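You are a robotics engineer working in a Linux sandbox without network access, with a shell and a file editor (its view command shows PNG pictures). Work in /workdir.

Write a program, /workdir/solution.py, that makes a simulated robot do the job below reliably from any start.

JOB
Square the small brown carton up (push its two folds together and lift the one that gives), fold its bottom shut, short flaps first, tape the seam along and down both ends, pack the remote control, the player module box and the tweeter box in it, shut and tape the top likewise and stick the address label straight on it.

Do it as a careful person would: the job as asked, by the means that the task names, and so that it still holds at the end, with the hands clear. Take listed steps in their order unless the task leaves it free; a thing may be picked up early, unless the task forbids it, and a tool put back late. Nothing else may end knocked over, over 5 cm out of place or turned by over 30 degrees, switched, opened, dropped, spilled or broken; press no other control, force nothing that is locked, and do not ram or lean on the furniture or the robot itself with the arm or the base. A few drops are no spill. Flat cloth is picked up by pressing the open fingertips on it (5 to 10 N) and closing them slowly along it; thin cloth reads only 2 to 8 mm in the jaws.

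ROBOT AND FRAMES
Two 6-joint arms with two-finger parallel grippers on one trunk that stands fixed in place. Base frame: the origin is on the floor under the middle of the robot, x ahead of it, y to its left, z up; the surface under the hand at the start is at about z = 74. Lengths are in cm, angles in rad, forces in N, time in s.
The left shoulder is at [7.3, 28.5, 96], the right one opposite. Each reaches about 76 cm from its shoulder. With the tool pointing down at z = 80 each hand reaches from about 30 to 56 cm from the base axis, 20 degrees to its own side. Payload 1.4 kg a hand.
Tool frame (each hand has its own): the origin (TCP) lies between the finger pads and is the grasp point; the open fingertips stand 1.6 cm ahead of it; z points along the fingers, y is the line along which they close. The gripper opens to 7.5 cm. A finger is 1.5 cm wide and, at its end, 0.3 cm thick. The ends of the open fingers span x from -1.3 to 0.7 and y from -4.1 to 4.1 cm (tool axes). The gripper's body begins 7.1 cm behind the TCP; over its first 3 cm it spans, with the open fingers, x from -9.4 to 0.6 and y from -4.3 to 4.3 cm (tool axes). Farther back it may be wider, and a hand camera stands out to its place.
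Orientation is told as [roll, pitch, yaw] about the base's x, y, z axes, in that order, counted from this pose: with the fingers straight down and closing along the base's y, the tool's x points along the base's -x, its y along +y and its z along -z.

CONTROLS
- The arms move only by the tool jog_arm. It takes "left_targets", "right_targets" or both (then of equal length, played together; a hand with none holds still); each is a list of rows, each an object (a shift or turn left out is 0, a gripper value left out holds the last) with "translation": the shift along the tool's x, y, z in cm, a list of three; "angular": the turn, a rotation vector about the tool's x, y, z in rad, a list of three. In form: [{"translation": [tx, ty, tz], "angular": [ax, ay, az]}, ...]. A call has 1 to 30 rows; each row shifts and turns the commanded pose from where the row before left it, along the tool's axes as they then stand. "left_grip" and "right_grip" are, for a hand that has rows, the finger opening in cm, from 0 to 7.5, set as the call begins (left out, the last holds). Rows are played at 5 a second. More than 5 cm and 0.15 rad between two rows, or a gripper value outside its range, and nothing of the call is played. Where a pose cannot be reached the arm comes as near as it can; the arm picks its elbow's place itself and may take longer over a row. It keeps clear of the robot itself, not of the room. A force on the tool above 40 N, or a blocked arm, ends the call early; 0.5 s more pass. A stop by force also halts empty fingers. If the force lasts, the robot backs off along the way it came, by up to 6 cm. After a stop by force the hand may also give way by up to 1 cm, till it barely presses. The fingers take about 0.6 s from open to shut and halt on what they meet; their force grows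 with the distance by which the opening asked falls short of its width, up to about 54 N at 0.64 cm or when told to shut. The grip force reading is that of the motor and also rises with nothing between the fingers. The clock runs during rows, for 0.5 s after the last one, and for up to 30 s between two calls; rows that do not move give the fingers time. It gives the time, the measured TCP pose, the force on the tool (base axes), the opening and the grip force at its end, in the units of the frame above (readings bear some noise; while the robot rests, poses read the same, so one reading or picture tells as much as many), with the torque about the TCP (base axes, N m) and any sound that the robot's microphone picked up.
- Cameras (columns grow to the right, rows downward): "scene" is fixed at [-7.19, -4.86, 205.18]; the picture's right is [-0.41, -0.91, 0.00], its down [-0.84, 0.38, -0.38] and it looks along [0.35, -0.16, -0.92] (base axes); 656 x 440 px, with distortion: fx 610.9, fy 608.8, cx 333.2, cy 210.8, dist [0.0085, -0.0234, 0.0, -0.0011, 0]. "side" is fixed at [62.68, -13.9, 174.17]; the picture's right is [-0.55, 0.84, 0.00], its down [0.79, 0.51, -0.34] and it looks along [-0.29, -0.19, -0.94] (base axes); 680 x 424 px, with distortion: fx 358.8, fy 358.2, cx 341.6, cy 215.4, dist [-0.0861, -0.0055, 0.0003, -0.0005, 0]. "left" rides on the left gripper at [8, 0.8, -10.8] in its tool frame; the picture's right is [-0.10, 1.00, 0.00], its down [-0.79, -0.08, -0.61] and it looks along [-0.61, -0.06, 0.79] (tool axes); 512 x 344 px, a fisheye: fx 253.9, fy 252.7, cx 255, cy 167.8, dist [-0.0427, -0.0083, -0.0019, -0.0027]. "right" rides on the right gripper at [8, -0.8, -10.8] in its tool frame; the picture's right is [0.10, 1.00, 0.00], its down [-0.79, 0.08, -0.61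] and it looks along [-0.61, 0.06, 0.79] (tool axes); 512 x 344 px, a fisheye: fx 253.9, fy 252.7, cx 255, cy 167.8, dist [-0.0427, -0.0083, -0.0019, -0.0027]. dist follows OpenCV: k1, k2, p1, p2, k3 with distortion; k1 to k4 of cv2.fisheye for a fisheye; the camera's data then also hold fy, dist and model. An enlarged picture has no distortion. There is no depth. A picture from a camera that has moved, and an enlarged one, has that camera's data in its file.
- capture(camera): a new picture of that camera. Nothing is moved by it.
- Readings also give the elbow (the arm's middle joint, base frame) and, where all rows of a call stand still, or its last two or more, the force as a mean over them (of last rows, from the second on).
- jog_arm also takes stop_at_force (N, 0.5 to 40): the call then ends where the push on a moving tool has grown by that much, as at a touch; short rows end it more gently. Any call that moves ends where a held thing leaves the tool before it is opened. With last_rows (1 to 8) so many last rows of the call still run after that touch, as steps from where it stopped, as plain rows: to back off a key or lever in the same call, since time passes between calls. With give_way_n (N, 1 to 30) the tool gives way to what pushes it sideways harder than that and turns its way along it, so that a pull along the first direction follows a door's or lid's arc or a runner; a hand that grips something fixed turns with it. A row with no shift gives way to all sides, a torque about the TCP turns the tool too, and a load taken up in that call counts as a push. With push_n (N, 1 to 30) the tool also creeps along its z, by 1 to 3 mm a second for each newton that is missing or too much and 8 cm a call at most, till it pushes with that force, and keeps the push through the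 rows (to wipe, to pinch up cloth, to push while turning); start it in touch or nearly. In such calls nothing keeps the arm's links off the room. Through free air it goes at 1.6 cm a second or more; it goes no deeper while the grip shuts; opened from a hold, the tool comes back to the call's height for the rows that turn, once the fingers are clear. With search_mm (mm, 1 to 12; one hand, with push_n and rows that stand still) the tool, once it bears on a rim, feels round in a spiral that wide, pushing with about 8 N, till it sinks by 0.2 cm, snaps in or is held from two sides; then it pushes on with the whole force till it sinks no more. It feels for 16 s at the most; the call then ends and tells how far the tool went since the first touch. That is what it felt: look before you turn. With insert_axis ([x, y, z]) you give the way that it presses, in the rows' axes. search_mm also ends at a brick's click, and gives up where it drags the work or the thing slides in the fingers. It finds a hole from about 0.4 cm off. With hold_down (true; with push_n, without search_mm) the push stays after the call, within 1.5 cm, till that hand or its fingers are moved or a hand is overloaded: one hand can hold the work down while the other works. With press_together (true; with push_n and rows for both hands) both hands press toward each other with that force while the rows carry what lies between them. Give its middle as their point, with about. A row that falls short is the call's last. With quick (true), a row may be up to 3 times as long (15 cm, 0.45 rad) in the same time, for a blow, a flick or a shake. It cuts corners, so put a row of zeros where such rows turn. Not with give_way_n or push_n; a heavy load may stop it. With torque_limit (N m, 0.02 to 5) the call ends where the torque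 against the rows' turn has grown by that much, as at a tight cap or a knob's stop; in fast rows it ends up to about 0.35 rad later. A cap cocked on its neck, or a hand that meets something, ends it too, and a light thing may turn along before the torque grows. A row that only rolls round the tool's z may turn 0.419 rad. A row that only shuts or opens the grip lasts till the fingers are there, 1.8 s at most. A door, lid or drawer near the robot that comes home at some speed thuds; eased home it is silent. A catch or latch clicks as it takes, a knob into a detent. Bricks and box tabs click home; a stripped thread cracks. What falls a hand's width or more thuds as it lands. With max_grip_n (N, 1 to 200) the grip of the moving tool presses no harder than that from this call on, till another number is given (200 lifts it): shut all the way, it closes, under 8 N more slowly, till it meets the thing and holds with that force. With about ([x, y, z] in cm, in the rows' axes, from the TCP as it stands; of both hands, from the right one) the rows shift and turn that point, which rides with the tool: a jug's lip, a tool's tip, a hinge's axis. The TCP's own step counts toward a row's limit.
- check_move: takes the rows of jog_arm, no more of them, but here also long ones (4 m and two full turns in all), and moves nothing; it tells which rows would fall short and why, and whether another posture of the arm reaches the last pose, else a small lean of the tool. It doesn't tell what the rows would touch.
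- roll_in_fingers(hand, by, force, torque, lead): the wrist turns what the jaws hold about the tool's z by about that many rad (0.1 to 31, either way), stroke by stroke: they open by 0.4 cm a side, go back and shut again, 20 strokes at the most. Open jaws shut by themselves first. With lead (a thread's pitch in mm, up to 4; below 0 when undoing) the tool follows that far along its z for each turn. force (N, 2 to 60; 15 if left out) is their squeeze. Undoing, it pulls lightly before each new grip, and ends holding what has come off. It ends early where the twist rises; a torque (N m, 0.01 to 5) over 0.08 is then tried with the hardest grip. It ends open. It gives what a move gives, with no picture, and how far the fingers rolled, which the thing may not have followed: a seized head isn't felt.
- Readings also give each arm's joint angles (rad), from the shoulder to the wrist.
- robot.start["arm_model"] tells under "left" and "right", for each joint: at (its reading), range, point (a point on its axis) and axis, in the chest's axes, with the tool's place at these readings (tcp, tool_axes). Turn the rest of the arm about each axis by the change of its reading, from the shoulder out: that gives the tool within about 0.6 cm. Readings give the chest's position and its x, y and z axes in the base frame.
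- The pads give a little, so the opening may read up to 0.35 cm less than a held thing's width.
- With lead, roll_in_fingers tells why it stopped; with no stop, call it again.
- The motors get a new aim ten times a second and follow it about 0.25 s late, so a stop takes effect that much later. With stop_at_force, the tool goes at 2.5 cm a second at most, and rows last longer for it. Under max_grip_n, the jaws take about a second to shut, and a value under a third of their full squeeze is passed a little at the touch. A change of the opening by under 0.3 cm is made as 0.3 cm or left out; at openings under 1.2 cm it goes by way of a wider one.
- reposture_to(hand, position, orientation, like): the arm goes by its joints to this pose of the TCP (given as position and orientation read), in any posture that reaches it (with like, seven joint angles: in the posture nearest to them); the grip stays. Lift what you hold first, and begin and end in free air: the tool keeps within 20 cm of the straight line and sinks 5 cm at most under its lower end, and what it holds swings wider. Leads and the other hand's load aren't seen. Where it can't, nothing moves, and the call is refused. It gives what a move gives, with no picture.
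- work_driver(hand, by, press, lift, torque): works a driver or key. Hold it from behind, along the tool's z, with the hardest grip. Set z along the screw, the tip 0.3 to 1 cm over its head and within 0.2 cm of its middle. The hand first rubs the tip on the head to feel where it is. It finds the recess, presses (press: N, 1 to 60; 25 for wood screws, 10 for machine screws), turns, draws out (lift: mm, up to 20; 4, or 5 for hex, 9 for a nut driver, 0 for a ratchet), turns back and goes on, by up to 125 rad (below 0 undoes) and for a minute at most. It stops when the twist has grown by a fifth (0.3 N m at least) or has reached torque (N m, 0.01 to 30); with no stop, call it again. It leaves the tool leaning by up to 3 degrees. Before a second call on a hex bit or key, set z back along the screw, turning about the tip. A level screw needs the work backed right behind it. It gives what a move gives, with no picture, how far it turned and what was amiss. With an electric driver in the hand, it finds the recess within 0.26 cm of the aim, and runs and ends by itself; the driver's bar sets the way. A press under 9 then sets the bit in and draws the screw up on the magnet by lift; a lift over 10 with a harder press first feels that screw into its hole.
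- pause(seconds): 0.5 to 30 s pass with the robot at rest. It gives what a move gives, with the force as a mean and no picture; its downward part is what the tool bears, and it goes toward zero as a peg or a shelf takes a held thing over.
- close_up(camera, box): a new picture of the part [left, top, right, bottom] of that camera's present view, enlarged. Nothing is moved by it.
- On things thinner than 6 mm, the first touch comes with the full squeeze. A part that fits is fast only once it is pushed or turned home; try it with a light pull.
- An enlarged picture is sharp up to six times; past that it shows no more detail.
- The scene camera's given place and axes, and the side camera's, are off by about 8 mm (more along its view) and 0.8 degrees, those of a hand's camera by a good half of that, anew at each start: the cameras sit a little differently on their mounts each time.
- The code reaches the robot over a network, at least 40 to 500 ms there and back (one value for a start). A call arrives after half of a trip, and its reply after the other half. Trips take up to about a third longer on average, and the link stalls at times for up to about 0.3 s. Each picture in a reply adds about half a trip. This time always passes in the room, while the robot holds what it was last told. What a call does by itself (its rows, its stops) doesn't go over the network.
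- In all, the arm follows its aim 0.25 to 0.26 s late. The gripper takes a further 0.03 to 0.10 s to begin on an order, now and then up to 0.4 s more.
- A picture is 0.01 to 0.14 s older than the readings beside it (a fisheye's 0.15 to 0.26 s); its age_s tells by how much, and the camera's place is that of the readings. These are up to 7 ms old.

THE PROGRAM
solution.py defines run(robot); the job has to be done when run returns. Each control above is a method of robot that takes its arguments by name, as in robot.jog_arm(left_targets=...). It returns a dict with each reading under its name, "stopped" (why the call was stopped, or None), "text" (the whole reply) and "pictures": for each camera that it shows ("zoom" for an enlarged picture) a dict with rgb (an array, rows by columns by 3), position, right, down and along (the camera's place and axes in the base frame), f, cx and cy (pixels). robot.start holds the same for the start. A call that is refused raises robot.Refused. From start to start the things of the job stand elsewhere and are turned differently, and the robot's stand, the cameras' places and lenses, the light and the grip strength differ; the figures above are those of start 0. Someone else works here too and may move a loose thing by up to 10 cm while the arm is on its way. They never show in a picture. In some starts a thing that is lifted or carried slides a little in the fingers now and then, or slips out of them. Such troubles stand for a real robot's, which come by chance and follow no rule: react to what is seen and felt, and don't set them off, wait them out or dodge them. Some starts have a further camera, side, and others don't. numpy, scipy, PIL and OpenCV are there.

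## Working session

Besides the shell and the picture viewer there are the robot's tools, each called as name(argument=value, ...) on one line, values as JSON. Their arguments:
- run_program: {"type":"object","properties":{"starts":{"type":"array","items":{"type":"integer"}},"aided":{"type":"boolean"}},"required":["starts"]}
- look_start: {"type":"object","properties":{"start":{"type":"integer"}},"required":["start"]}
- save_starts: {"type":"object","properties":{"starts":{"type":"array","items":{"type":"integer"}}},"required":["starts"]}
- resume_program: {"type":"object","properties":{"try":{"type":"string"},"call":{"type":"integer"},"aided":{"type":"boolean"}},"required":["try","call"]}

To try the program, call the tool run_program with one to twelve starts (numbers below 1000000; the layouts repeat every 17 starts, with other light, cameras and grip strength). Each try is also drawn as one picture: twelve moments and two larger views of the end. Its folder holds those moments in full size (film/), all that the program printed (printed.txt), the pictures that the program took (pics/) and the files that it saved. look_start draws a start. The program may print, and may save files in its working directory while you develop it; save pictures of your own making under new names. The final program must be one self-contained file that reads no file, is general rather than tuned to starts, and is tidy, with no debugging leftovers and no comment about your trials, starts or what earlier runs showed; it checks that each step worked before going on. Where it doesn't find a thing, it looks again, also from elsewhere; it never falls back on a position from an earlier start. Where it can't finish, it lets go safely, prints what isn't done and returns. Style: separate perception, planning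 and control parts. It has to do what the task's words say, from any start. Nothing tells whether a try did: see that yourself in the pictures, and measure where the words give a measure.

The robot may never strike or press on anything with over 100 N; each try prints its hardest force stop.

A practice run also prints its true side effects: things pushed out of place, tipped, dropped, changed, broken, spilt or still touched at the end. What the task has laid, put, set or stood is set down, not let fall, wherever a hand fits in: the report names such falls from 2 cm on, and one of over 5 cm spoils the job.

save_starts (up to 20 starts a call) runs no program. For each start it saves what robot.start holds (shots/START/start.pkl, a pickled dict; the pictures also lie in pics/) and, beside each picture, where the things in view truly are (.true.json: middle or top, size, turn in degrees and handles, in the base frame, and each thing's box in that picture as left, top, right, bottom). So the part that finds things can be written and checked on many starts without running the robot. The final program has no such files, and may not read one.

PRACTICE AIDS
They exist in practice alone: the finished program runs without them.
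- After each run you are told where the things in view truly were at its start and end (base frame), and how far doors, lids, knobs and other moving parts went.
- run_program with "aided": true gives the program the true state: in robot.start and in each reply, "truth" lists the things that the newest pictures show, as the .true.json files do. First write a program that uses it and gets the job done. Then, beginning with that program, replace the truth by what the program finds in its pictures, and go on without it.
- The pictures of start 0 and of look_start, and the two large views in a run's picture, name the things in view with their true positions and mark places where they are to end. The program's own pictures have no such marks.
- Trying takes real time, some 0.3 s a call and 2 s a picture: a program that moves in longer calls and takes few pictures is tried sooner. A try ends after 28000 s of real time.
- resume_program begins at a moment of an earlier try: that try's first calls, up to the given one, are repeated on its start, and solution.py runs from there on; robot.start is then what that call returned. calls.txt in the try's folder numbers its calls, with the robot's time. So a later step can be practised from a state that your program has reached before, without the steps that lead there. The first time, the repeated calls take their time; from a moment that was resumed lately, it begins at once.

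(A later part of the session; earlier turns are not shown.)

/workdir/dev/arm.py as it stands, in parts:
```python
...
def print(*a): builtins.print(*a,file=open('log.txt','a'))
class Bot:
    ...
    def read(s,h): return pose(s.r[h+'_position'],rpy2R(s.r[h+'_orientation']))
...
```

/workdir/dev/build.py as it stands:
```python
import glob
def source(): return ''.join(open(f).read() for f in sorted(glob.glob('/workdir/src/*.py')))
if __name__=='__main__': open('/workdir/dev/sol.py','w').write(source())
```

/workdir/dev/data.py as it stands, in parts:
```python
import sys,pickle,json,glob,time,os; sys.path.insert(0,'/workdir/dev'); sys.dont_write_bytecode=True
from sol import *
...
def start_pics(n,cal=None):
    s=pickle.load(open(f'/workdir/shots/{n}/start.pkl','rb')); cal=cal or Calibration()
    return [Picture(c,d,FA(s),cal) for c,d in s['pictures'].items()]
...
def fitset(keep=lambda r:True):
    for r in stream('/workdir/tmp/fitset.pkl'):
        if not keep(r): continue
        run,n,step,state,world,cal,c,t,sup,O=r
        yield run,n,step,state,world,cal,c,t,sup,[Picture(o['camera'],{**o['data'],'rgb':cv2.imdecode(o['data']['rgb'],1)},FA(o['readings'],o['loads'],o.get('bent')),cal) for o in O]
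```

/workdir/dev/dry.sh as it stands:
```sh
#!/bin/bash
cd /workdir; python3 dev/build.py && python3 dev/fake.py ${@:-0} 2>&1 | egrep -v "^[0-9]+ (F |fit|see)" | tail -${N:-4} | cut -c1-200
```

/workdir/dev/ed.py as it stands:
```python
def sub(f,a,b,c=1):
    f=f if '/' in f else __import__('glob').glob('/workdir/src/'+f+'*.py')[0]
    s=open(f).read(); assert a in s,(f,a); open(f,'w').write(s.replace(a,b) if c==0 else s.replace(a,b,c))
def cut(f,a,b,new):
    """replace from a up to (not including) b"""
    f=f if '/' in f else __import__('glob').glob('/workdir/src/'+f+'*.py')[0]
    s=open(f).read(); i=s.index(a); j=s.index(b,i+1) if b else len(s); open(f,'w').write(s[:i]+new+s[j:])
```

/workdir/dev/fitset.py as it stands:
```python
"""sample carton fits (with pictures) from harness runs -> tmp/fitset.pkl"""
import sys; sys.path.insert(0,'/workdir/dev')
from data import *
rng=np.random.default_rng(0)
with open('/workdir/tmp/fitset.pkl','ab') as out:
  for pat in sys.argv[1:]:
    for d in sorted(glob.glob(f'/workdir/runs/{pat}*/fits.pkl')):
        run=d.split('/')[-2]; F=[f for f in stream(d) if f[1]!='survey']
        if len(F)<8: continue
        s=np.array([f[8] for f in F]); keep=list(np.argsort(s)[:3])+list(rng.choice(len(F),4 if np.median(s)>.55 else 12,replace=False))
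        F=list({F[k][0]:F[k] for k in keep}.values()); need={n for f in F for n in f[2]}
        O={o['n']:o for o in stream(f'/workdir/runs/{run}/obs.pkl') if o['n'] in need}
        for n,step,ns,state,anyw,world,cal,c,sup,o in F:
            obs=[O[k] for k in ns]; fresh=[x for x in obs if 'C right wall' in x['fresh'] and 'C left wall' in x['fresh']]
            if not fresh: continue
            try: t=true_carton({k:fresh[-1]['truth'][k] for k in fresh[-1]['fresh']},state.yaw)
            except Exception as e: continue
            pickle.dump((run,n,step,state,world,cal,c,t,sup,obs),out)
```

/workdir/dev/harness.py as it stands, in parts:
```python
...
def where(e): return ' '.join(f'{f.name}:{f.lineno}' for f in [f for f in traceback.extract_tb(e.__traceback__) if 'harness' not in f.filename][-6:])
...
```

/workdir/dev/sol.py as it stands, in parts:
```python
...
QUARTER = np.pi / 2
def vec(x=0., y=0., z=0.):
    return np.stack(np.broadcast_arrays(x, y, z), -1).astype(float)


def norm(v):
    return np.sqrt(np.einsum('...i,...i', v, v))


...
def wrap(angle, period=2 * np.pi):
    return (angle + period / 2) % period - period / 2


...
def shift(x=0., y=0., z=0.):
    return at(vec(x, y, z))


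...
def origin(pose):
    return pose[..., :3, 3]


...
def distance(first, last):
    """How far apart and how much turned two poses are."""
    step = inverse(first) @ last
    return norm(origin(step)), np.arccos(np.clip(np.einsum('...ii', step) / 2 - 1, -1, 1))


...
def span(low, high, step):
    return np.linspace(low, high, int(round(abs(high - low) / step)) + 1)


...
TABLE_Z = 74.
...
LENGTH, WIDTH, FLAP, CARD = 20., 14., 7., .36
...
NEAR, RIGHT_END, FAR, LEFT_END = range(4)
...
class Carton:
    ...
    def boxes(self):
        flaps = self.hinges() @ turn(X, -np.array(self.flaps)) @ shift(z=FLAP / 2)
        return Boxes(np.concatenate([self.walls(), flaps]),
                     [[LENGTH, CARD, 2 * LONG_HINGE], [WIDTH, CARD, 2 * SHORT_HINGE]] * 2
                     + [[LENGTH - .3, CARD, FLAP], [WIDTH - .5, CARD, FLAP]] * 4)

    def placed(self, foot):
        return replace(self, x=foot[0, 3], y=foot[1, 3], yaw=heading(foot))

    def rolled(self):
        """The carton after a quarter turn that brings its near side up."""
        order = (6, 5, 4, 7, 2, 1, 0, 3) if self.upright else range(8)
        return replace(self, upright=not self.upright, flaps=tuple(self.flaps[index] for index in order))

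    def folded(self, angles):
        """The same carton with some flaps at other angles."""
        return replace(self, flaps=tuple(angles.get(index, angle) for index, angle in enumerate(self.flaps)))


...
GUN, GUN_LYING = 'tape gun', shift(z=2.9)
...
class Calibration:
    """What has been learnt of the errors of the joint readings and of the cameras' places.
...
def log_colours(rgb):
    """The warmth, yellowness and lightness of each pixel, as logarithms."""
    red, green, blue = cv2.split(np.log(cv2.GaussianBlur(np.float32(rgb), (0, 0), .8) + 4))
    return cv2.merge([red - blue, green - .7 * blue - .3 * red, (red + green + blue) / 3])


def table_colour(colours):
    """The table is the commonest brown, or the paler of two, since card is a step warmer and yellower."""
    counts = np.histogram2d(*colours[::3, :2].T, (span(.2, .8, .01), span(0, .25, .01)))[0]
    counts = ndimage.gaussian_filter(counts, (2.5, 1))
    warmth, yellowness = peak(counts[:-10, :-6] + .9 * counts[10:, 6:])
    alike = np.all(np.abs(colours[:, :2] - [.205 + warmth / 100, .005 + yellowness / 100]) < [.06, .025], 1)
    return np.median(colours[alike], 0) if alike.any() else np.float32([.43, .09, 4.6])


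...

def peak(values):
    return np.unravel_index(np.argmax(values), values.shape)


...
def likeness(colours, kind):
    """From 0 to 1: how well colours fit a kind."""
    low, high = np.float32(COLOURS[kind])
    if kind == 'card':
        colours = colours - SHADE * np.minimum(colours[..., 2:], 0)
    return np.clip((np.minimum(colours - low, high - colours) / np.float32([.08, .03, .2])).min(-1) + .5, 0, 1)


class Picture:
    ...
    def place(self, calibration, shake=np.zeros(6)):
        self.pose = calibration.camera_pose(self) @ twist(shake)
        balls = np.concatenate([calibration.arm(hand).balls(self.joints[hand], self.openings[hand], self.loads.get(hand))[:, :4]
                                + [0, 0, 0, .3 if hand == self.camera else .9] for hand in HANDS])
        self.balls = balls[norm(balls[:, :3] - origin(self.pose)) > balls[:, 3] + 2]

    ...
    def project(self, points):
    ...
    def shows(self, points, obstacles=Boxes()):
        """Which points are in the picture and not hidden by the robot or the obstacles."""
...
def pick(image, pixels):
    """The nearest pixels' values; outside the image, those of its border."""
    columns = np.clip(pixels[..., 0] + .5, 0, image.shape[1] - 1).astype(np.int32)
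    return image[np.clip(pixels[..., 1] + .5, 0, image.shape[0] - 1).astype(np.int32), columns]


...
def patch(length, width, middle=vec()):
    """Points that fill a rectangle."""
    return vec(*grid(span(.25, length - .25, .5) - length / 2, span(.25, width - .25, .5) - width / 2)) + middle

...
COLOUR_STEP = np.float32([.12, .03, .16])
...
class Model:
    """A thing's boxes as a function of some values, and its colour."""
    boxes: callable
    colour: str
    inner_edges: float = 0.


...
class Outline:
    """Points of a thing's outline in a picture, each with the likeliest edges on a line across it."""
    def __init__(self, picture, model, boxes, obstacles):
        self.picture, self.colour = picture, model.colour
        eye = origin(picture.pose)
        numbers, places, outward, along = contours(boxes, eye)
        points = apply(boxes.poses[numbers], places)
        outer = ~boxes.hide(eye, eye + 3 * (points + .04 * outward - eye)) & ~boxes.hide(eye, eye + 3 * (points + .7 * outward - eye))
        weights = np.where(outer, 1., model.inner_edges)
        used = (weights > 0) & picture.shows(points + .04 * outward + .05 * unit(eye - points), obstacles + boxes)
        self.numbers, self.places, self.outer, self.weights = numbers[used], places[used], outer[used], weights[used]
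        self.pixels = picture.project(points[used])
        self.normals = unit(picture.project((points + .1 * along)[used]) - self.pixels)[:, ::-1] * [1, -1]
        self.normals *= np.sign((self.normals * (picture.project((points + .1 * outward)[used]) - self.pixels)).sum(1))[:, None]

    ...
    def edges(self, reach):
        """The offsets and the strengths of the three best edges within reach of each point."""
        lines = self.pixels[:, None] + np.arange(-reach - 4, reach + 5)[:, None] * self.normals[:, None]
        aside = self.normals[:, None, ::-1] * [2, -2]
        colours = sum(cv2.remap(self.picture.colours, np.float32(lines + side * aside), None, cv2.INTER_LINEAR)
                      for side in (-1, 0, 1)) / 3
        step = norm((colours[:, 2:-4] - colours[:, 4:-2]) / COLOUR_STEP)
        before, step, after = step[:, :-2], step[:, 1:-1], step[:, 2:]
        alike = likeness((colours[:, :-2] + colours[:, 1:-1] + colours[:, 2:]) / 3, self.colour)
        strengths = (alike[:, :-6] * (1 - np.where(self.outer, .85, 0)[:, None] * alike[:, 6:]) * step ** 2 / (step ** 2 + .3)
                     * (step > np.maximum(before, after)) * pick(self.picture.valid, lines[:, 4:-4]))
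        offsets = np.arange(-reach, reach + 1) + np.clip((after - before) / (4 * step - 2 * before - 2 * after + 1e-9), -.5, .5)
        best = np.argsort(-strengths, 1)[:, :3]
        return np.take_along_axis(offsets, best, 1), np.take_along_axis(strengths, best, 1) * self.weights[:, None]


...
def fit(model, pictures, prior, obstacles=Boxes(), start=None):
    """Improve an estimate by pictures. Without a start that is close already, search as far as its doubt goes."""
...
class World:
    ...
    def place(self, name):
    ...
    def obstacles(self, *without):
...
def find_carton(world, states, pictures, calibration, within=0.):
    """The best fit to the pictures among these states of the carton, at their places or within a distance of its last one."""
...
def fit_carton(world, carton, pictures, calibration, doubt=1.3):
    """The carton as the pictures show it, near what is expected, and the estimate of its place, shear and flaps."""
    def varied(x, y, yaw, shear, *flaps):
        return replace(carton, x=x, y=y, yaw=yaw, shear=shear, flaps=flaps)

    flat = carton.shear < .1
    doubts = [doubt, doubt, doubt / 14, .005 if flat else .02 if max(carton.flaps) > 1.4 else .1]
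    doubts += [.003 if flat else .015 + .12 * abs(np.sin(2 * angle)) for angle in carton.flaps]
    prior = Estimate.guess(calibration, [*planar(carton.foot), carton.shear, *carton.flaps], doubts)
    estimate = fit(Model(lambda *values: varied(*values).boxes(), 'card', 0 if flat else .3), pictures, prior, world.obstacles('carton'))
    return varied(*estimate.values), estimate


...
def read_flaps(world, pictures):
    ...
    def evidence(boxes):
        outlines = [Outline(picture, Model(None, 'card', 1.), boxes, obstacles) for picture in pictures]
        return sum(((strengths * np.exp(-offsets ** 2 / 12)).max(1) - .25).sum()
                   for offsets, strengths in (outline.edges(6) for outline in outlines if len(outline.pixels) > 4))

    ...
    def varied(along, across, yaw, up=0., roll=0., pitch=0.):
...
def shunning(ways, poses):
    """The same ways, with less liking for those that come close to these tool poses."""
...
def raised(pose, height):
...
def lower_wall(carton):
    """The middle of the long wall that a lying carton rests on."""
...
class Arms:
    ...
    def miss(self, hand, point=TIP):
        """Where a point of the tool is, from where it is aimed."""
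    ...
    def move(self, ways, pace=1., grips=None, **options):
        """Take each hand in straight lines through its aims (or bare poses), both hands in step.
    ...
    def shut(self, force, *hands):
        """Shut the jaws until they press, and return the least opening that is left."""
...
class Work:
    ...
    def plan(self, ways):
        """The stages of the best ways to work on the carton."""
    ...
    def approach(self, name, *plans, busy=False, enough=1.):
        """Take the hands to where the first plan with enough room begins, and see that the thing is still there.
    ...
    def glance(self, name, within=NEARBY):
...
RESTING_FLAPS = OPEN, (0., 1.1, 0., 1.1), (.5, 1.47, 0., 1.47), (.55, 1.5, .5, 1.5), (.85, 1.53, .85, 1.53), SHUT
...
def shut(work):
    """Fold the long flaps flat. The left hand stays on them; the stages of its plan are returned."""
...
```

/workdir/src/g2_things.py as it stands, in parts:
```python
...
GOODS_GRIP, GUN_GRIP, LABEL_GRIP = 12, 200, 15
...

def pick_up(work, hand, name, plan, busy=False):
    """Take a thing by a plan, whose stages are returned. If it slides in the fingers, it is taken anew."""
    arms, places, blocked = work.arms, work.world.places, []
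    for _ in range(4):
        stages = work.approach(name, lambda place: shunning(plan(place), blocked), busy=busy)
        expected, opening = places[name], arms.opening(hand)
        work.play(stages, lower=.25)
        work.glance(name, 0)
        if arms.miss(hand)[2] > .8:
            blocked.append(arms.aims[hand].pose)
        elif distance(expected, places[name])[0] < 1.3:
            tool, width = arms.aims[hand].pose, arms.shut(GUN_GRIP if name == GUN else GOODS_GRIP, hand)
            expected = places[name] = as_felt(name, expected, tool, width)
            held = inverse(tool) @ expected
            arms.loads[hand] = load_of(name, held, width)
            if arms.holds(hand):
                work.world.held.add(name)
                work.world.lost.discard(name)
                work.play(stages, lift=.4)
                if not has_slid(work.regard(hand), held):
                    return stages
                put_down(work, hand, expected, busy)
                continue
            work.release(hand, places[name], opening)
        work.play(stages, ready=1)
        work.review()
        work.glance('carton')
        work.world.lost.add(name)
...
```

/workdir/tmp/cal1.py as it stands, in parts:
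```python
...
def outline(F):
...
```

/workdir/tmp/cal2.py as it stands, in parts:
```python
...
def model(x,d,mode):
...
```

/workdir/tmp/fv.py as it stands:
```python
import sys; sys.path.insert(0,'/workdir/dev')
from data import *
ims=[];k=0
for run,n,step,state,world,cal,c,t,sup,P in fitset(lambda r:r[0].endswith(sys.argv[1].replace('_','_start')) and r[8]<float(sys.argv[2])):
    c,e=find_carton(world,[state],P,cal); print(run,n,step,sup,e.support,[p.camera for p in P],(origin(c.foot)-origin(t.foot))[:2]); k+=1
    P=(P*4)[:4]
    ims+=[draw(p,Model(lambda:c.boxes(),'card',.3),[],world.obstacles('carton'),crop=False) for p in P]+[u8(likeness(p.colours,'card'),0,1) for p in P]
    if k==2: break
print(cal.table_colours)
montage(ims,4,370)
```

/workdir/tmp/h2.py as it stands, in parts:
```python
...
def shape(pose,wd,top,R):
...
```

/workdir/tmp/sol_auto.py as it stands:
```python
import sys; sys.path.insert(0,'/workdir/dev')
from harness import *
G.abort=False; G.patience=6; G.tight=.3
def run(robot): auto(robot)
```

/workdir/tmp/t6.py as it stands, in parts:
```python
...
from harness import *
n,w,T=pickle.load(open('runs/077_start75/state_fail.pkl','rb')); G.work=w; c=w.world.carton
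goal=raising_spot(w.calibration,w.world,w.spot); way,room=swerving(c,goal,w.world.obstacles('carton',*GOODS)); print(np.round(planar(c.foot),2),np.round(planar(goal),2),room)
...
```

```bash
cd /workdir && cat > tmp/ev.py <<'EOF'
import sys,os; os.environ['OMP_NUM_THREADS']=os.environ['OPENBLAS_NUM_THREADS']='1'; sys.path.insert(0,'/workdir/dev')
from data import *
import sol
cv2.setNumThreads(1)
K=[0.,.3]
def edges(self, reach):
    lines = self.pixels[:, None] + np.arange(-reach - 4, reach + 5)[:, None] * self.normals[:, None]
    aside = self.normals[:, None, ::-1] * [2, -2]
    colours = sum(cv2.remap(self.picture.colours, np.float32(lines + side * aside), None, cv2.INTER_LINEAR) for side in (-1, 0, 1)) / 3
    step = norm((colours[:, 2:-4] - colours[:, 4:-2]) / COLOUR_STEP)
    before, step, after = step[:, :-2], step[:, 1:-1], step[:, 2:]
    sm=(colours[:, :-2] + colours[:, 1:-1] + colours[:, 2:]) / 3
    alike = likeness(sm, self.colour)
    inside=np.maximum(alike[:,:-6]* step ** 2 / (step ** 2 + .3),K[0]*likeness(sm[:,:-6],'brown')* step ** 2 / (step ** 2 + K[1]))
    strengths = (inside * (1 - np.where(self.outer, .85, 0)[:, None] * alike[:, 6:]) * (step > np.maximum(before, after)) * pick(self.picture.valid, lines[:, 4:-4]))
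    offsets = np.arange(-reach, reach + 1) + np.clip((after - before) / (4 * step - 2 * before - 2 * after + 1e-9), -.5, .5)
    best = np.argsort(-strengths, 1)[:, :3]
    return np.take_along_axis(offsets, best, 1), np.take_along_axis(strengths, best, 1) * self.weights[:, None]
Outline.edges=edges
V=[(0,.3),(.55,.3),(.75,.3),(.8,1.)]
part=int(sys.argv[1]); out=[]
for i,(run,n,step,state,world,cal,c,t,sup,P) in enumerate(fitset(lambda r:r[1]%2==part and not r[0].endswith(('t74','077_start75')) and r[1]%3<2)):
    rng=np.random.default_rng(i); a=rng.uniform(0,6.3)
    if t.shear<.2: wrong=replace(t,shear=.5).placed(lower_wall(t)@shift(WIDTH/2*np.cos(.5)))
    elif abs(t.shear-QUARTER)>.3: wrong=replace(t,shear=1.5).placed(lower_wall(t)@shift(WIDTH/2*np.cos(1.5)))
    else: wrong=t.rolled()
    far=replace(state,x=t.x+8*np.cos(a),y=t.y+8*np.sin(a))
    row=[]
    for v in V:
        K[:]=v; r=[]
        def one(s,f=find_carton):
            c,e=f(world,s,P,cal); r.extend([e.support,norm((origin(c.foot)-origin(t.foot))[:2]),abs(wrap(c.yaw-t.yaw,np.pi))])
        one([state]); one([wrong]); one([far])
        for p in P: p.colours=p.colours-np.float32([.05,.022,0])
        one([state])
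        for p in P: p.colours=p.colours+np.float32([.05,.022,0])
        row.append(r)
    out.append((run,n,step,row)); pickle.dump(out,open(f'/workdir/tmp/ev{part}.pkl','wb'))
EOF
cat > tmp/evs.py <<'EOF'
import pickle,numpy as np
np.set_printoptions(precision=2,suppress=True,linewidth=200)
O=sum((pickle.load(open(f'/workdir/tmp/ev{p}.pkl','rb')) for p in (0,1)),[]); A=np.array([o[3] for o in O]); print(A.shape)
ok=A[:,0,1]<1.5
for v in range(A.shape[1]):
    a=A[ok,v]; f=a[a[:,7]>2.5,6]
    print(v,'true',np.percentile(a[:,0],[1,5,25,50]),'cold',np.percentile(a[:,9],[1,5,25,50]),'wrong',np.percentile(a[:,3],[50,90,99]),'far',np.percentile(f,[50,90,99]),'margin',np.percentile(a[:,0]-a[:,3],[0,5]),np.percentile(a[:,9]-a[:,3],[5,25]))
    print('   err',np.percentile(a[:,1],[50,90,99]),np.degrees(np.percentile(a[:,2],[50,90,99])),'cold',np.percentile(a[:,10],[50,90,99]),np.degrees(np.percentile(a[:,11],[50,90,99])))
EOF
(timeout 560 python3 tmp/ev.py 0 & timeout 560 python3 tmp/ev.py 1; wait); python3 tmp/evs.py
```

```text
(91, 4, 12)
0 true [0.37 0.4  0.48 0.56] cold [0.16 0.2  0.24 0.32] wrong [0.25 0.4  0.7 ] far [0.24 0.33 0.41] margin [-0.02  0.13] [-0.1  -0.03]
   err [0.17 0.38 0.63] [0.23 0.61 0.98] cold [0.17 0.4  0.51] [0.23 0.62 1.61]
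1 true [0.45 0.48 0.53 0.59] cold [0.32 0.38 0.43 0.46] wrong [0.29 0.42 0.55] far [0.24 0.34 0.42] margin [0.   0.13] [0.02 0.11]
   err [0.17 0.38 0.58] [0.19 0.65 1.  ] cold [0.17 0.37 0.51] [0.2  0.56 0.89]
2 true [0.49 0.51 0.57 0.62] cold [0.4  0.47 0.51 0.57] wrong [0.31 0.44 0.56] far [0.25 0.33 0.43] margin [0.08 0.15] [0.09 0.19]
   err [0.16 0.37 0.63] [0.22 0.66 1.01] cold [0.19 0.38 0.54] [0.2  0.56 0.89]
3 true [0.48 0.49 0.55 0.61] cold [0.36 0.41 0.47 0.52] wrong [0.29 0.42 0.58] far [0.23 0.33 0.42] margin [-0.01  0.13] [0.06 0.17]
   err [0.16 0.39 0.57] [0.19 0.65 0.96] cold [0.17 0.36 0.56] [0.21 0.55 0.87]
```

```bash
cd /workdir && python3 - <<'EOF'
s=open('tmp/ev.py').read()
s=s.replace("V=[(0,.3),(.55,.3),(.75,.3),(.8,1.)]","V=[(.75,.3,.85),(1,.3,.85),(.85,.3,.85),(.85,.3,.65)]").replace("np.where(self.outer, .85, 0)","np.where(self.outer, K[2], 0)")
s=s.replace("""        for p in P: p.colours=p.colours+np.float32([.05,.022,0])
""","""        for p in P: p.colours=p.colours+np.float32([.09,.04,0])
        one([state])
        for p in P: p.colours=p.colours-np.float32([.04,.018,0])
""")
open('tmp/ev.py','w').write(s)
s=open('tmp/evs.py').read()
s+="""    print('   warm',np.percentile(a[:,12],[1,5,25,50]),np.percentile(a[:,13],[50,90,99]))
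for o,a in zip(O,A):
    if a[2,3]>.43: print(o[:3],a[2,[0,3,4]])
"""
open('tmp/evs.py','w').write(s)
EOF
(timeout 560 python3 tmp/ev.py 0 & timeout 560 python3 tmp/ev.py 1; wait); python3 tmp/evs.py
```

```text
(91, 4, 15)
0 true [0.49 0.51 0.57 0.62] cold [0.4  0.47 0.51 0.57] wrong [0.31 0.44 0.56] far [0.25 0.33 0.43] margin [0.08 0.15] [0.09 0.19]
   err [0.16 0.37 0.63] [0.22 0.66 1.01] cold [0.19 0.38 0.54] [0.2  0.56 0.89]
   warm [0.37 0.42 0.49 0.53] [0.19 0.42 0.66]
1 true [0.54 0.57 0.64 0.69] cold [0.53 0.6  0.66 0.72] wrong [0.35 0.46 0.6 ] far [0.3  0.38 0.44] margin [0.07 0.16] [0.2 0.3]
   err [0.18 0.39 0.58] [0.18 0.63 0.89] cold [0.18 0.4  0.55] [0.2  0.56 0.88]
   warm [0.38 0.44 0.51 0.55] [0.19 0.36 0.59]
2 true [0.49 0.53 0.59 0.64] cold [0.45 0.51 0.57 0.63] wrong [0.33 0.45 0.56] far [0.27 0.35 0.44] margin [0.07 0.15] [0.13 0.23]
   err [0.16 0.37 0.58] [0.19 0.63 0.96] cold [0.18 0.39 0.53] [0.2  0.55 0.88]
   warm [0.37 0.43 0.49 0.54] [0.19 0.42 0.66]
3 true [0.49 0.55 0.61 0.66] cold [0.44 0.53 0.57 0.63] wrong [0.34 0.46 0.58] far [0.29 0.44 0.45] margin [0.08 0.13] [0.11 0.22]
   err [0.16 0.39 0.58] [0.19 0.57 0.96] cold [0.17 0.39 0.53] [0.2  0.55 0.88]
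   warm [0.41 0.47 0.53 0.58] [0.18 0.41 0.65]
('077_start57', 58, 'room') [0.72 0.64 0.11]
('077_start77', 318, 'about1') [0.69 0.47 2.51]
('078_start68', 294, 'seal1') [0.75 0.45 4.22]
('078_start69', 330, 'about1') [0.65 0.43 4.04]
('078_start73', 376, 'seal2') [0.67 0.47 4.21]
('077_start15', 333, 'seal1') [0.57 0.43 4.1 ]
('077_start62', 409, 'seal2') [0.66 0.45 4.31]
('077_start81', 681, 'pack3') [0.75 0.51 4.09]
('078_start75', 381, 'seal2') [0.69 0.49 4.34]
('078_start76', 103, 'room') [0.72 0.55 0.32]
('078_start82', 285, 'seal1') [0.57 0.46 4.15]
('074_start66', 399, 'about1') [0.71 0.46 3.89]
```

```bash
cd /workdir && cat dev/ed.py | head -20; cat tmp/rf2.py | head -40; python3 - <<'EOF'
import sys; sys.path.insert(0,'/workdir/dev')
from ed import *
sub('c3','''    """A thing's boxes as a function of some values, and its colour."""
    boxes: callable
    colour: str
    inner_edges: float = 0.
''','''    """A thing's boxes as a function of some values, its colour, and the wider kind of colour that its shaded faces may have."""
    boxes: callable
    colour: str
    shaded: str = None
    inner_edges: float = 0.
''')
sub('c3',"self.picture, self.colour = picture, model.colour","self.picture, self.model = picture, model")
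sub('c3','''        alike = likeness((colours[:, :-2] + colours[:, 1:-1] + colours[:, 2:]) / 3, self.colour)
        strengths = (alike[:, :-6] * (1 - np.where(self.outer, .85, 0)[:, None] * alike[:, 6:]) * step ** 2 / (step ** 2 + .3)
''','''        colours = (colours[:, :-2] + colours[:, 1:-1] + colours[:, 2:]) / 3
        inside, outside = likeness(colours[:, :-6], self.model.shaded or self.model.colour), likeness(colours[:, 6:], self.model.colour)
        strengths = (inside * (1 - np.where(self.outer, .85, 0)[:, None] * outside) * step ** 2 / (step ** 2 + .3)
''')
sub('c5','''    """The carton as the pictures show it, near what is expected, and the estimate of its place, shear and flaps."""
''','''    """The carton as the pictures show it, near what is expected, and the estimate of its place, shear and flaps.

    Its upright faces may take on any brown. More edges fit that by chance, so their support counts for less.
    """
''')
sub('c5','''    estimate = fit(Model(lambda *values: varied(*values).boxes(), 'card', 0 if flat else .3), pictures, prior, world.obstacles('carton'))
    return varied(*estimate.values), estimate
''','''    model = Model(lambda *values: varied(*values).boxes(), 'card')
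    estimate = fit(model if flat else replace(model, shaded='brown', inner_edges=.3), pictures, prior, world.obstacles('carton'))
    return varied(*estimate.values), estimate if flat else replace(estimate, support=.82 * estimate.support)
''')
sub('c5',"Model(None, 'card', 1.)","Model(None, 'card', inner_edges=1.)")
EOF
python3 dev/build.py; grep -n "Model(" dev/sol.py | cut -c1-150; sed -i "s/Model(lambda:c.boxes(),'card',.3)/Model(lambda:c.boxes(),'card','brown',.3)/" tmp/fv.py
```

```text
def sub(f,a,b,c=1):
    f=f if '/' in f else __import__('glob').glob('/workdir/src/'+f+'*.py')[0]
    s=open(f).read(); assert a in s,(f,a); open(f,'w').write(s.replace(a,b) if c==0 else s.replace(a,b,c))
def cut(f,a,b,new):
    """replace from a up to (not including) b"""
    f=f if '/' in f else __import__('glob').glob('/workdir/src/'+f+'*.py')[0]
    s=open(f).read(); i=s.index(a); j=s.index(b,i+1) if b else len(s); open(f,'w').write(s[:i]+new+s[j:])
import sys; sys.path.insert(0,'/workdir/dev')
from data import *
import sol
part=int(sys.argv[1]); bad=0; N=0; sups=[]
for i,(run,n,step,world,cal,c,t,sup,P) in enumerate(flapset(lambda r:r[1]%2==part and not (r[0][-2:]=='14' and r[1]>330) and not (r[0][-2:]=='t5' and r[1]>400))):
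    if t.is_shut: continue
    tr=np.array(t.flaps[:4])
    for prior in (tr,)+tuple(np.array(f) for f in RESTING_FLAPS[1:] if max(abs(np.array(f)-tr)[::2])>.3)[:2]:
        cc,e=find_carton(world,[c.folded(dict(enumerate(prior))).placed(c.foot@shift(.8,.3))],P,cal)
        world.carton=cc
        for p in P: p.place(Calibration(e.errors))
        r=np.array(read_flaps(world,P).flaps[:4]); N+=1
        err=abs(np.minimum(r,1.57)-np.minimum(tr,1.57))
        if max(err[::2])>.25 or (prior is tr and (e.support<.45 or max(err)>.25)): print(run[-7:],n,'prior',np.degrees(prior).round(),'sup %.2f'%e.support,'read',np.degrees(r).round(),'true',np.degrees(tr).round()); bad+=1
print(bad,N)
1125:    estimate = fit(Model(lambda *place: shape(on_table(*place) @ rest), colour), pictures, prior, world.obstacles(name) + screens(name, guess))
1162:    model = Model(lambda *values: varied(*values).boxes(), 'card')
1191:        outlines = [Outline(picture, Model(None, 'card', inner_edges=1.), boxes, obstacles) for picture in pictures]
1220:    estimate = fit(Model(lambda *values: standing(varied(*values), LABEL), 'white'), pictures, prior, world.obstacles('carton', 'label'))
1226:    model = Model(lambda x, y, yaw: Carton(x, y, yaw, shear=FLAT).boxes(), 'card')
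1261:    near, far = (fit(Model(lambda *slip: shape(tool @ slid(*slip)), colour), [picture], Estimate.guess(calibration, np.zeros(3), doubt))
1275:    estimate = fit(Model(lambda *motion: shape(moved(*motion)), colour), pictures,
```

```bash
cd /workdir && cat > tmp/rf3.py <<'EOF'
import sys,os; os.environ['OMP_NUM_THREADS']=os.environ['OPENBLAS_NUM_THREADS']='1'; sys.path.insert(0,'/workdir/dev')
from data import *
cv2.setNumThreads(1)
def rf(world,pictures,shaded,off):
    carton, obstacles, angles = world.carton, world.obstacles('carton'), QUARTER - span(0, 1.9, .1)
    def evidence(boxes):
        outlines = [Outline(picture, Model(None, 'card', shaded,1.), boxes, obstacles) for picture in pictures]
        return sum(((strengths * np.exp(-offsets ** 2 / 12)).max(1) - off).sum() for offsets, strengths in (outline.edges(6) for outline in outlines if len(outline.pixels) > 4))
    for flap in (NEAR, FAR, RIGHT_END, LEFT_END):
        trials = np.r_[carton.flaps[flap], angles]
        scores = [evidence(carton.folded({flap: angle}).boxes()) for angle in trials] - 2 * (trials != trials[0])
        carton = carton.folded({flap: trials[np.argmax(scores - np.minimum(30 * abs(trials - trials[0]), 12))]})
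    return carton
part=int(sys.argv[1]); out=[]
for i,(run,n,step,state,world,cal,c,t,sup,P) in enumerate(fitset(lambda r:r[1]%2==part and r[7].upright and not r[7].is_shut and not r[0].endswith(('t74','077_start75')) and len(r[9])>2)):
    if i%2: continue
    tr=np.array(t.flaps[:4]); wrong=[np.array(f) for f in RESTING_FLAPS if max(abs(np.array(f)-tr))>.4]; row=[]
    for prior,cold in ((tr,0),(tr,1),(wrong[i//2%len(wrong)],0),(wrong[i//2%len(wrong)],1)):
        for p in P: p.colours=p.colours-cold*np.float32([.05,.022,0])
        world.carton,e=find_carton(world,[c.folded(dict(enumerate(prior)))],P,cal)
        for p in P: p.place(Calibration(e.errors))
        row.append([abs(np.minimum(rf(world,P,*v).flaps[:4],1.57)-np.minimum(tr,1.57)) for v in ((None,.25),('brown',.25),('brown',.35))])
        for p in P: p.colours=p.colours+cold*np.float32([.05,.022,0])
    out.append(row); pickle.dump(out,open(f'/workdir/tmp/rf{part}.pkl','wb'))
EOF
(timeout 560 python3 tmp/rf3.py 0 & timeout 560 python3 tmp/rf3.py 1; wait); python3 -c "
import pickle,numpy as np
A=np.array(sum((pickle.load(open(f'/workdir/tmp/rf{p}.pkl','rb')) for p in (0,1)),[])); print(A.shape)
print('long',(A[...,::2]>.25).sum((0,3)).tolist()); print('short',(A[...,1::2]>.25).sum((0,3)).tolist())"
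```

```text
(35, 4, 3, 4)
long [[0, 0, 0], [0, 0, 0], [12, 5, 5], [39, 6, 6]]
short [[0, 0, 0], [0, 0, 0], [26, 11, 11], [44, 10, 12]]
```

```bash
cd /workdir && python3 - <<'EOF'
import sys; sys.path.insert(0,'/workdir/dev')
from ed import *
sub('c5',"Model(None, 'card', inner_edges=1.)","Model(None, 'card', 'brown', 1.)")
sub('c5',".max(1) - .25).sum()",".max(1) - .3).sum()")
EOF
python3 dev/build.py
cat > tmp/tc2.py <<'EOF'
import sys; sys.path.insert(0,'/workdir/dev')
from data import *
def tc(colours,some,lo,hi,ylo,yhi):
    counts = np.histogram2d(*some[:, :2].T, (span(lo, hi, .01), span(ylo, yhi, .01)))[0]
    counts = ndimage.gaussian_filter(counts, (2.5, 1))
    w, y = peak(counts[:-10, :-6] + .9 * counts[10:, 6:])
    alike = np.all(np.abs(colours[:, :2] - [lo+.005 + w / 100, ylo+.005 + y / 100]) < [.06, .025], 1)
    return np.median(colours[alike], 0) if alike.any() else np.float32([.43, .09, 4.6])
def tc3(colours,some,lo,hi,ylo,yhi):
    counts = np.histogram2d(*some[:, :2].T, (span(lo, hi, .01), span(ylo, yhi, .01)))[0]
    counts = ndimage.gaussian_filter(counts, (2.5, 1))
    s=(counts[:-10, :-6] + .9 * counts[10:, 6:]); s=s*np.exp(np.arange(len(s))*.045)[:,None]
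    w, y = peak(s)
    alike = np.all(np.abs(colours[:, :2] - [lo+.005 + w / 100, ylo+.005 + y / 100]) < [.06, .025], 1)
    return np.median(colours[alike], 0) if alike.any() else np.float32([.43, .09, 4.6])
B=[]
for n in sorted(map(int,os.listdir('/workdir/shots'))):
    cal=Calibration(); P=start_pics(n,cal)
    for p in P:
        L=log_colours(p.rgb); ref=cal.table_colours[p.camera] if (n,p.camera)!=(74,'side') else np.array([.81,.11,4.47])
        pts=patch(36,70,vec(37,-20,TABLE_Z)); px=p.project(pts[p.shows(pts)]); row=[]
        for tw,ty in ((ref[0],ref[1]),(.15,.03),(.65,.16),(.85,.11),(1.,.2)):
            C=L+np.float32([tw-ref[0],ty-ref[1],0]); al=C[p.valid>0][::5]; s=pick(C,px)
            row.append([max(abs(r[:2]-[tw,ty])/[.04,.015])>1 for r in (tc(al,al,.2,.8,0,.25),tc(al,s,.1,1.2,0,.3),tc(al,s,0,1.2,-.05,.3))])
        B.append(row)
        if np.array(row)[:,1].any(): print(n,p.camera,len(px),np.array(row)[:,1]*1)
print(len(B)); print(np.sum(B,0))
EOF
python3 tmp/tc2.py
```

```text
284
[[  1   0   0]
 [279   0   0]
 [ 85   0   0]
 [284   0   0]
 [284   0   0]]
```

```bash
cd /workdir && python3 - <<'EOF'
import sys; sys.path.insert(0,'/workdir/dev')
from ed import *
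cut('c1','def table_colour(colours):','def peak(values):','''def table_tint(colours):
    """The commonest warmth and yellowness, or the paler of two, since card is a step warmer and yellower than the table."""
    warmths, yellows = span(0, 1.2, .01), span(-.05, .3, .01)
    counts = ndimage.gaussian_filter(np.histogram2d(*colours[:, :2].T, (warmths, yellows))[0], (2.5, 1))
    row, column = peak(counts[:-10, :-6] + .9 * counts[10:, 6:])
    return warmths[row] + .005, yellows[column] + .005


def find_table_colour(calibration, pictures):
    """Learn from one camera's pictures how it shows the table in front of the robot. All its colours are counted from that."""
    ahead, shots = patch(36, 70, vec(37, -20, TABLE_Z)), [(picture, log_colours(picture.rgb)) for picture in pictures]
    tint = table_tint(np.concatenate([pick(colours, picture.project(ahead[picture.shows(ahead)])) for picture, colours in shots]))
    alike = np.concatenate([colours[(picture.valid > 0) & np.all(abs(colours[..., :2] - tint) < [.06, .025], -1)]
                            for picture, colours in shots])
    table = calibration.table_colours[pictures[0].camera] = np.median(alike, 0) if len(alike) else np.float32([*tint, 4.6])
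    for picture, colours in shots:
        picture.colours = colours - table


''')
EOF
python3 dev/build.py; python3 tmp/tc.py | grep -A5 "^side\|^74\|^left" | head -20; grep -n "FINGER_SLACK\|^TIP\|^GOODS" src/*.py | head; grep -n "^GOODS" -A3 src/b_models.py; grep -n "def touch" -A8 src/*.py
```

```text
side 70
[[ 0.313  0.051  4.264  0.072  0.048 -0.14  -0.027 -0.006 -0.166]
 [ 0.35   0.069  4.44   0.081  0.054 -0.07  -0.015 -0.003 -0.092]
 [ 0.43   0.093  4.587  0.105  0.06   0.063 -0.004  0.001  0.021]
 [ 0.508  0.116  4.749  0.118  0.065  0.161  0.003  0.004  0.246]
 [ 0.813  0.144  5.049  0.123  0.072  0.221  0.016  0.011  0.578]]
left 71
[[ 0.234  0.046  4.313  0.07   0.046 -0.119 -0.031 -0.011 -0.308]
 [ 0.358  0.069  4.43   0.082  0.051 -0.054 -0.021 -0.008 -0.232]
 [ 0.44   0.096  4.621  0.092  0.057  0.062 -0.014 -0.005 -0.099]
 [ 0.526  0.119  4.783  0.106  0.064  0.127 -0.004 -0.001 -0.034]
 [ 0.562  0.147  4.914  0.12   0.067  0.293  0.012  0.005  0.069]]
src/b_models.py:28:TIP = vec(-.3, 0, 1.6)
src/b_models.py:29:TIP_HALF = vec(.8, .3, 0)
src/b_models.py:258:GOODS = {'remote control': (vec(12.5, 4.2, 1.9), 'grey'),
src/d1_planning.py:9:FINGER_SLACK = np.repeat([9, 3, 1.7, 1.7, .7, .7, .5, .3], 2)
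src/d1_planning.py:10:CLOSE_SLACK = np.r_[FINGER_SLACK + 1.7, [2.] * 9]
src/d1_planning.py:41:    def __init__(self, opening, liking, avoid=Boxes(), swept=np.zeros((0, 3)), load=None, slack=FINGER_SLACK, borne=(TIP, vec()), **stages):
src/d1_planning.py:127:    gaps = arm_gaps(left_balls[:, None], right_balls[None], np.minimum(FINGER_SLACK, 1.5))
src/d2_plans.py:427:    return Ways(min(GOODS[name][0][1] + 2.4, WIDE_OPEN), liking, slack=np.minimum(FINGER_SLACK, 2) + .5,
src/g2_things.py:7:GOODS_GRIP, GUN_GRIP, LABEL_GRIP = 12, 200, 15
258:GOODS = {'remote control': (vec(12.5, 4.2, 1.9), 'grey'),
259-         'player module box': (vec(10.5, 4.2, 2.8), 'green'),
260-         'tweeter box': (vec(5.6, 5.2, 3.6), 'blue')}
261-
src/b_models.py:158:def touch(point, normal, postures, tool_point=TIP):
src/b_models.py-159-    """Tool poses in which a fingertip just touches a surface with this outward normal."""
src/b_models.py-160-    lead = np.abs(rotate(inverse(postures), normal)) @ TIP_HALF
src/b_models.py-161-    return tip_at(point + lead[..., None] * normal, postures, tool_point)
src/b_models.py-162-
src/b_models.py-163-
src/b_models.py-164-# =============================================================================
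src/b_models.py-165-# Models of the things
src/b_models.py-166-# =============================================================================
```

```bash
cd /workdir && python3 - <<'EOF'
import sys; sys.path.insert(0,'/workdir/dev')
from ed import *
cut('g2','def pick_up(','            expected = places[name] = as_felt','''def pick_up(work, hand, name, plan, busy=False):
    """Take a thing by a plan, whose stages are returned. If it slides in the fingers, it is taken anew.

    Fingers that are held up in two ways alike stand on the table. Those that close on nothing go deeper next time.
    """
    arms, places, blocked, deeper = work.arms, work.world.places, [], 0.
    for _ in range(4):
        stages = work.approach(name, lambda place: shunning(plan(place), blocked), busy=busy)
        expected, opening, tool = places[name], arms.opening(hand), stages['lower'][hand][-1].pose
        arms.move({hand: [raised(tool, -deeper)]}, .25)
        short = arms.miss(hand)[2]
        work.glance(name, 0)
        if short - deeper > (2 if blocked else .8):
            blocked.append(tool)
        elif distance(expected, places[name])[0] < 1.3:
            if short > .8:
                arms.move({hand: [raised(arms.aims[hand].pose, arms.miss(hand)[2])]}, .25)
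            width = arms.shut(GUN_GRIP if name == GUN else GOODS_GRIP, hand)
            deeper += .6 * (width < .5)
''')
EOF
sed -n 17,56p src/g2_things.py
```

```text
def pick_up(work, hand, name, plan, busy=False):
    """Take a thing by a plan, whose stages are returned. If it slides in the fingers, it is taken anew.

    Fingers that are held up in two ways alike stand on the table. Those that close on nothing go deeper next time.
    """
    arms, places, blocked, deeper = work.arms, work.world.places, [], 0.
    for _ in range(4):
        stages = work.approach(name, lambda place: shunning(plan(place), blocked), busy=busy)
        expected, opening, tool = places[name], arms.opening(hand), stages['lower'][hand][-1].pose
        arms.move({hand: [raised(tool, -deeper)]}, .25)
        short = arms.miss(hand)[2]
        work.glance(name, 0)
        if short - deeper > (2 if blocked else .8):
            blocked.append(tool)
        elif distance(expected, places[name])[0] < 1.3:
            if short > .8:
                arms.move({hand: [raised(arms.aims[hand].pose, arms.miss(hand)[2])]}, .25)
            width = arms.shut(GUN_GRIP if name == GUN else GOODS_GRIP, hand)
            deeper += .6 * (width < .5)
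            expected = places[name] = as_felt(name, expected, tool, width)
            held = inverse(tool) @ expected
            arms.loads[hand] = load_of(name, held, width)
            if arms.holds(hand):
                work.world.held.add(name)
                work.world.lost.discard(name)
                work.play(stages, lift=.4)
                if not has_slid(work.regard(hand), held):
                    return stages
                put_down(work, hand, expected, busy)
                continue
            work.release(hand, places[name], opening)
        work.play(stages, ready=1)
        work.review()
        work.glance('carton')
        work.world.lost.add(name)
        work.look(name, stay=busy)
    raise Trouble(f'the {name} cannot be picked up')
```

```bash
cd /workdir && python3 - <<'EOF'
import sys; sys.path.insert(0,'/workdir/dev')
from ed import *
sub('g2',"Fingers that are held up in two ways alike stand on the table.","Fingers that are held up a second time stand on the table.")
EOF
(N=3 dev/dry.sh 0 ) ; cp tmp/sol_auto.py solution.py
```

```text
    a=G.work.arms; q0=q=solve_joints(h,s.T[h])[0]-a.lags[h]; w=a.aims[h].wrench+a._weight(h,a.aims[h].pose)
      ^^^^^^^^^^^
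AttributeError: 'NoneType' object has no attribute 'arms'
```

```bash
cd /workdir && cat dev/fake.py | cut -c1-260; N=14 dev/dry.sh 0
```

```text
"""kinematic dry run"""
import sys,os,runpy; sys.path.insert(0,'/workdir/dev')
from harness import *
class Fake:
    class Refused(Exception): pass
    def __init__(s,n):
        s.start=pickle.load(open(f'/workdir/shots/{n}/start.pkl','rb')); s.start['truth']=list(pickle.load(open('/workdir/tmp/M.pkl','rb'))[n%17].values())
        s.r={k:v for k,v in s.start.items() if k!='pictures'}; s.r['stopped']=None; s.r['text']=''
        s.T={h:read_pose(s.r,h) for h in HANDS}
    def jog_arm(s,**k):
        for h in s.T:
            rows=k.get(h+'_targets',[]); assert len(rows)<=30
            for r in rows:
                assert np.linalg.norm(r['translation'])<=5 and np.linalg.norm(r['angular'])<=.15,r
                s.T[h]=s.T[h]@twist(np.r_[r['translation'],r['angular']])
            if h+'_grip' in k: assert rows and 0<=k[h+'_grip']<=7.5; s.r[h+'_grip_width']=k[h+'_grip']; s.r[h+'_grip_force']=12
            a=G.work.arms; q0=q=solve_joints(h,s.T[h])[0]-a.lags[h]; w=a.aims[h].wrench+a._weight(h,a.aims[h].pose)
            q=q0-deflection(h,a.calibration.arm(h).solve(a.aims[h].pose)[0],w)
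            P=shift(z=1.*(w[2]<-15))@tool_pose(h,q)
            s.r[h+'_position']=list(origin(P)); s.r[h+'_orientation']=list(Rotation.from_matrix((P@inverse(posture()))[:3,:3]).as_euler('xyz'))
        s.r['clock']+=.8+.2*max(len(k.get(h+'_targets',[])) for h in HANDS)
        return dict(s.r)
    def capture(s,camera): s.r['clock']+=.45; return {'pictures':{camera:s.start['pictures'][camera]},'stopped':None}
    def close_up(s,camera,box): s.r['clock']+=.45; return {'pictures':{'zoom':s.start['pictures'][camera]},'stopped':None}
if __name__=='__main__':
    os.makedirs('/workdir/tmp/dry',exist_ok=True); os.chdir('/workdir/tmp/dry'); os.system('rm -f *.pkl')
    G.keep=False; G.out=sys.stdout; G.dry=True; time.sleep=lambda s:None
    W=pickle.load(open('/workdir/tmp/worlds.pkl','rb'))
    import harness
    def _survey(w): w.world.__dict__.update(W[G.start%17].__dict__); w.gun_home=w.gun_stand=w.world.places[GUN]; G.troubles=0
    harness.survey=sol.survey=_survey; Work.glance=lambda s,n,*a:s.world.lost.discard(n) or True; sol.fit_held=lambda n,held,*a:held
    def _judge(s): o=s.outcomes or [s.world.carton]; s.world.carton=replace(o[0],shear=1.55) if o[0].shear>1.4 else o[0]; s.outcomes=[]; return []
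    sol.read_flaps=lambda w,p:w.carton; sol.recognise=lambda *a:True; sol.shows_packed=lambda *a:True; sol.fit_label=lambda w,e,*a:e; _ls=sol.lay_strip
    def ls(*a): _ls(*a); G.taped=G.step
    sol.lay_strip=ls; G.taped=''; sol.shows_tape=lambda *a:G.taped==G.step
    Work.judge=_judge; harness.report=lambda *a:0; Eyes.watch=Eyes.zoom=lambda *a:[]; sol.fit_carried=lambda w,n,e,*a:e; Eyes.take=lambda *a:[]
    _grip=Arms.grip; _ap=Work.approach
    def ap(s,name,*a,**k): G.name=name; return _ap(s,name,*a,**k)
    def grip(s,o,force=200):
        _grip(s,{h:v or (GOODS[G.name][0][1] if G.name in GOODS else 2.2 if G.name=='tape gun' else .2) for h,v in o.items()},force)
    Arms.grip=grip; Work.approach=ap
    g=runpy.run_path('/workdir/solution.py')
    for n in sys.argv[1:]: print('--',n); G.n=0; G.start=int(n); g['run'](Fake(int(n)))
52 == seal1 t=148 cpu=26
130 == about1 t=329 cpu=33
143 == seal2 t=374 cpu=37
169 == up2 t=463 cpu=41
182 == pack1 t=499 cpu=45
201 == pack2 t=538 cpu=54
201 siding play r [9 -72] [11 -74] 1s
227 == pack3 t=588 cpu=56
245 == seal3 t=626 cpu=58
311 == about2 t=776 cpu=64
324 == seal4 t=822 cpu=68
350 == label t=909 cpu=73
369 == clear t=960 cpu=74
370 == end t=962 cpu=74
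```

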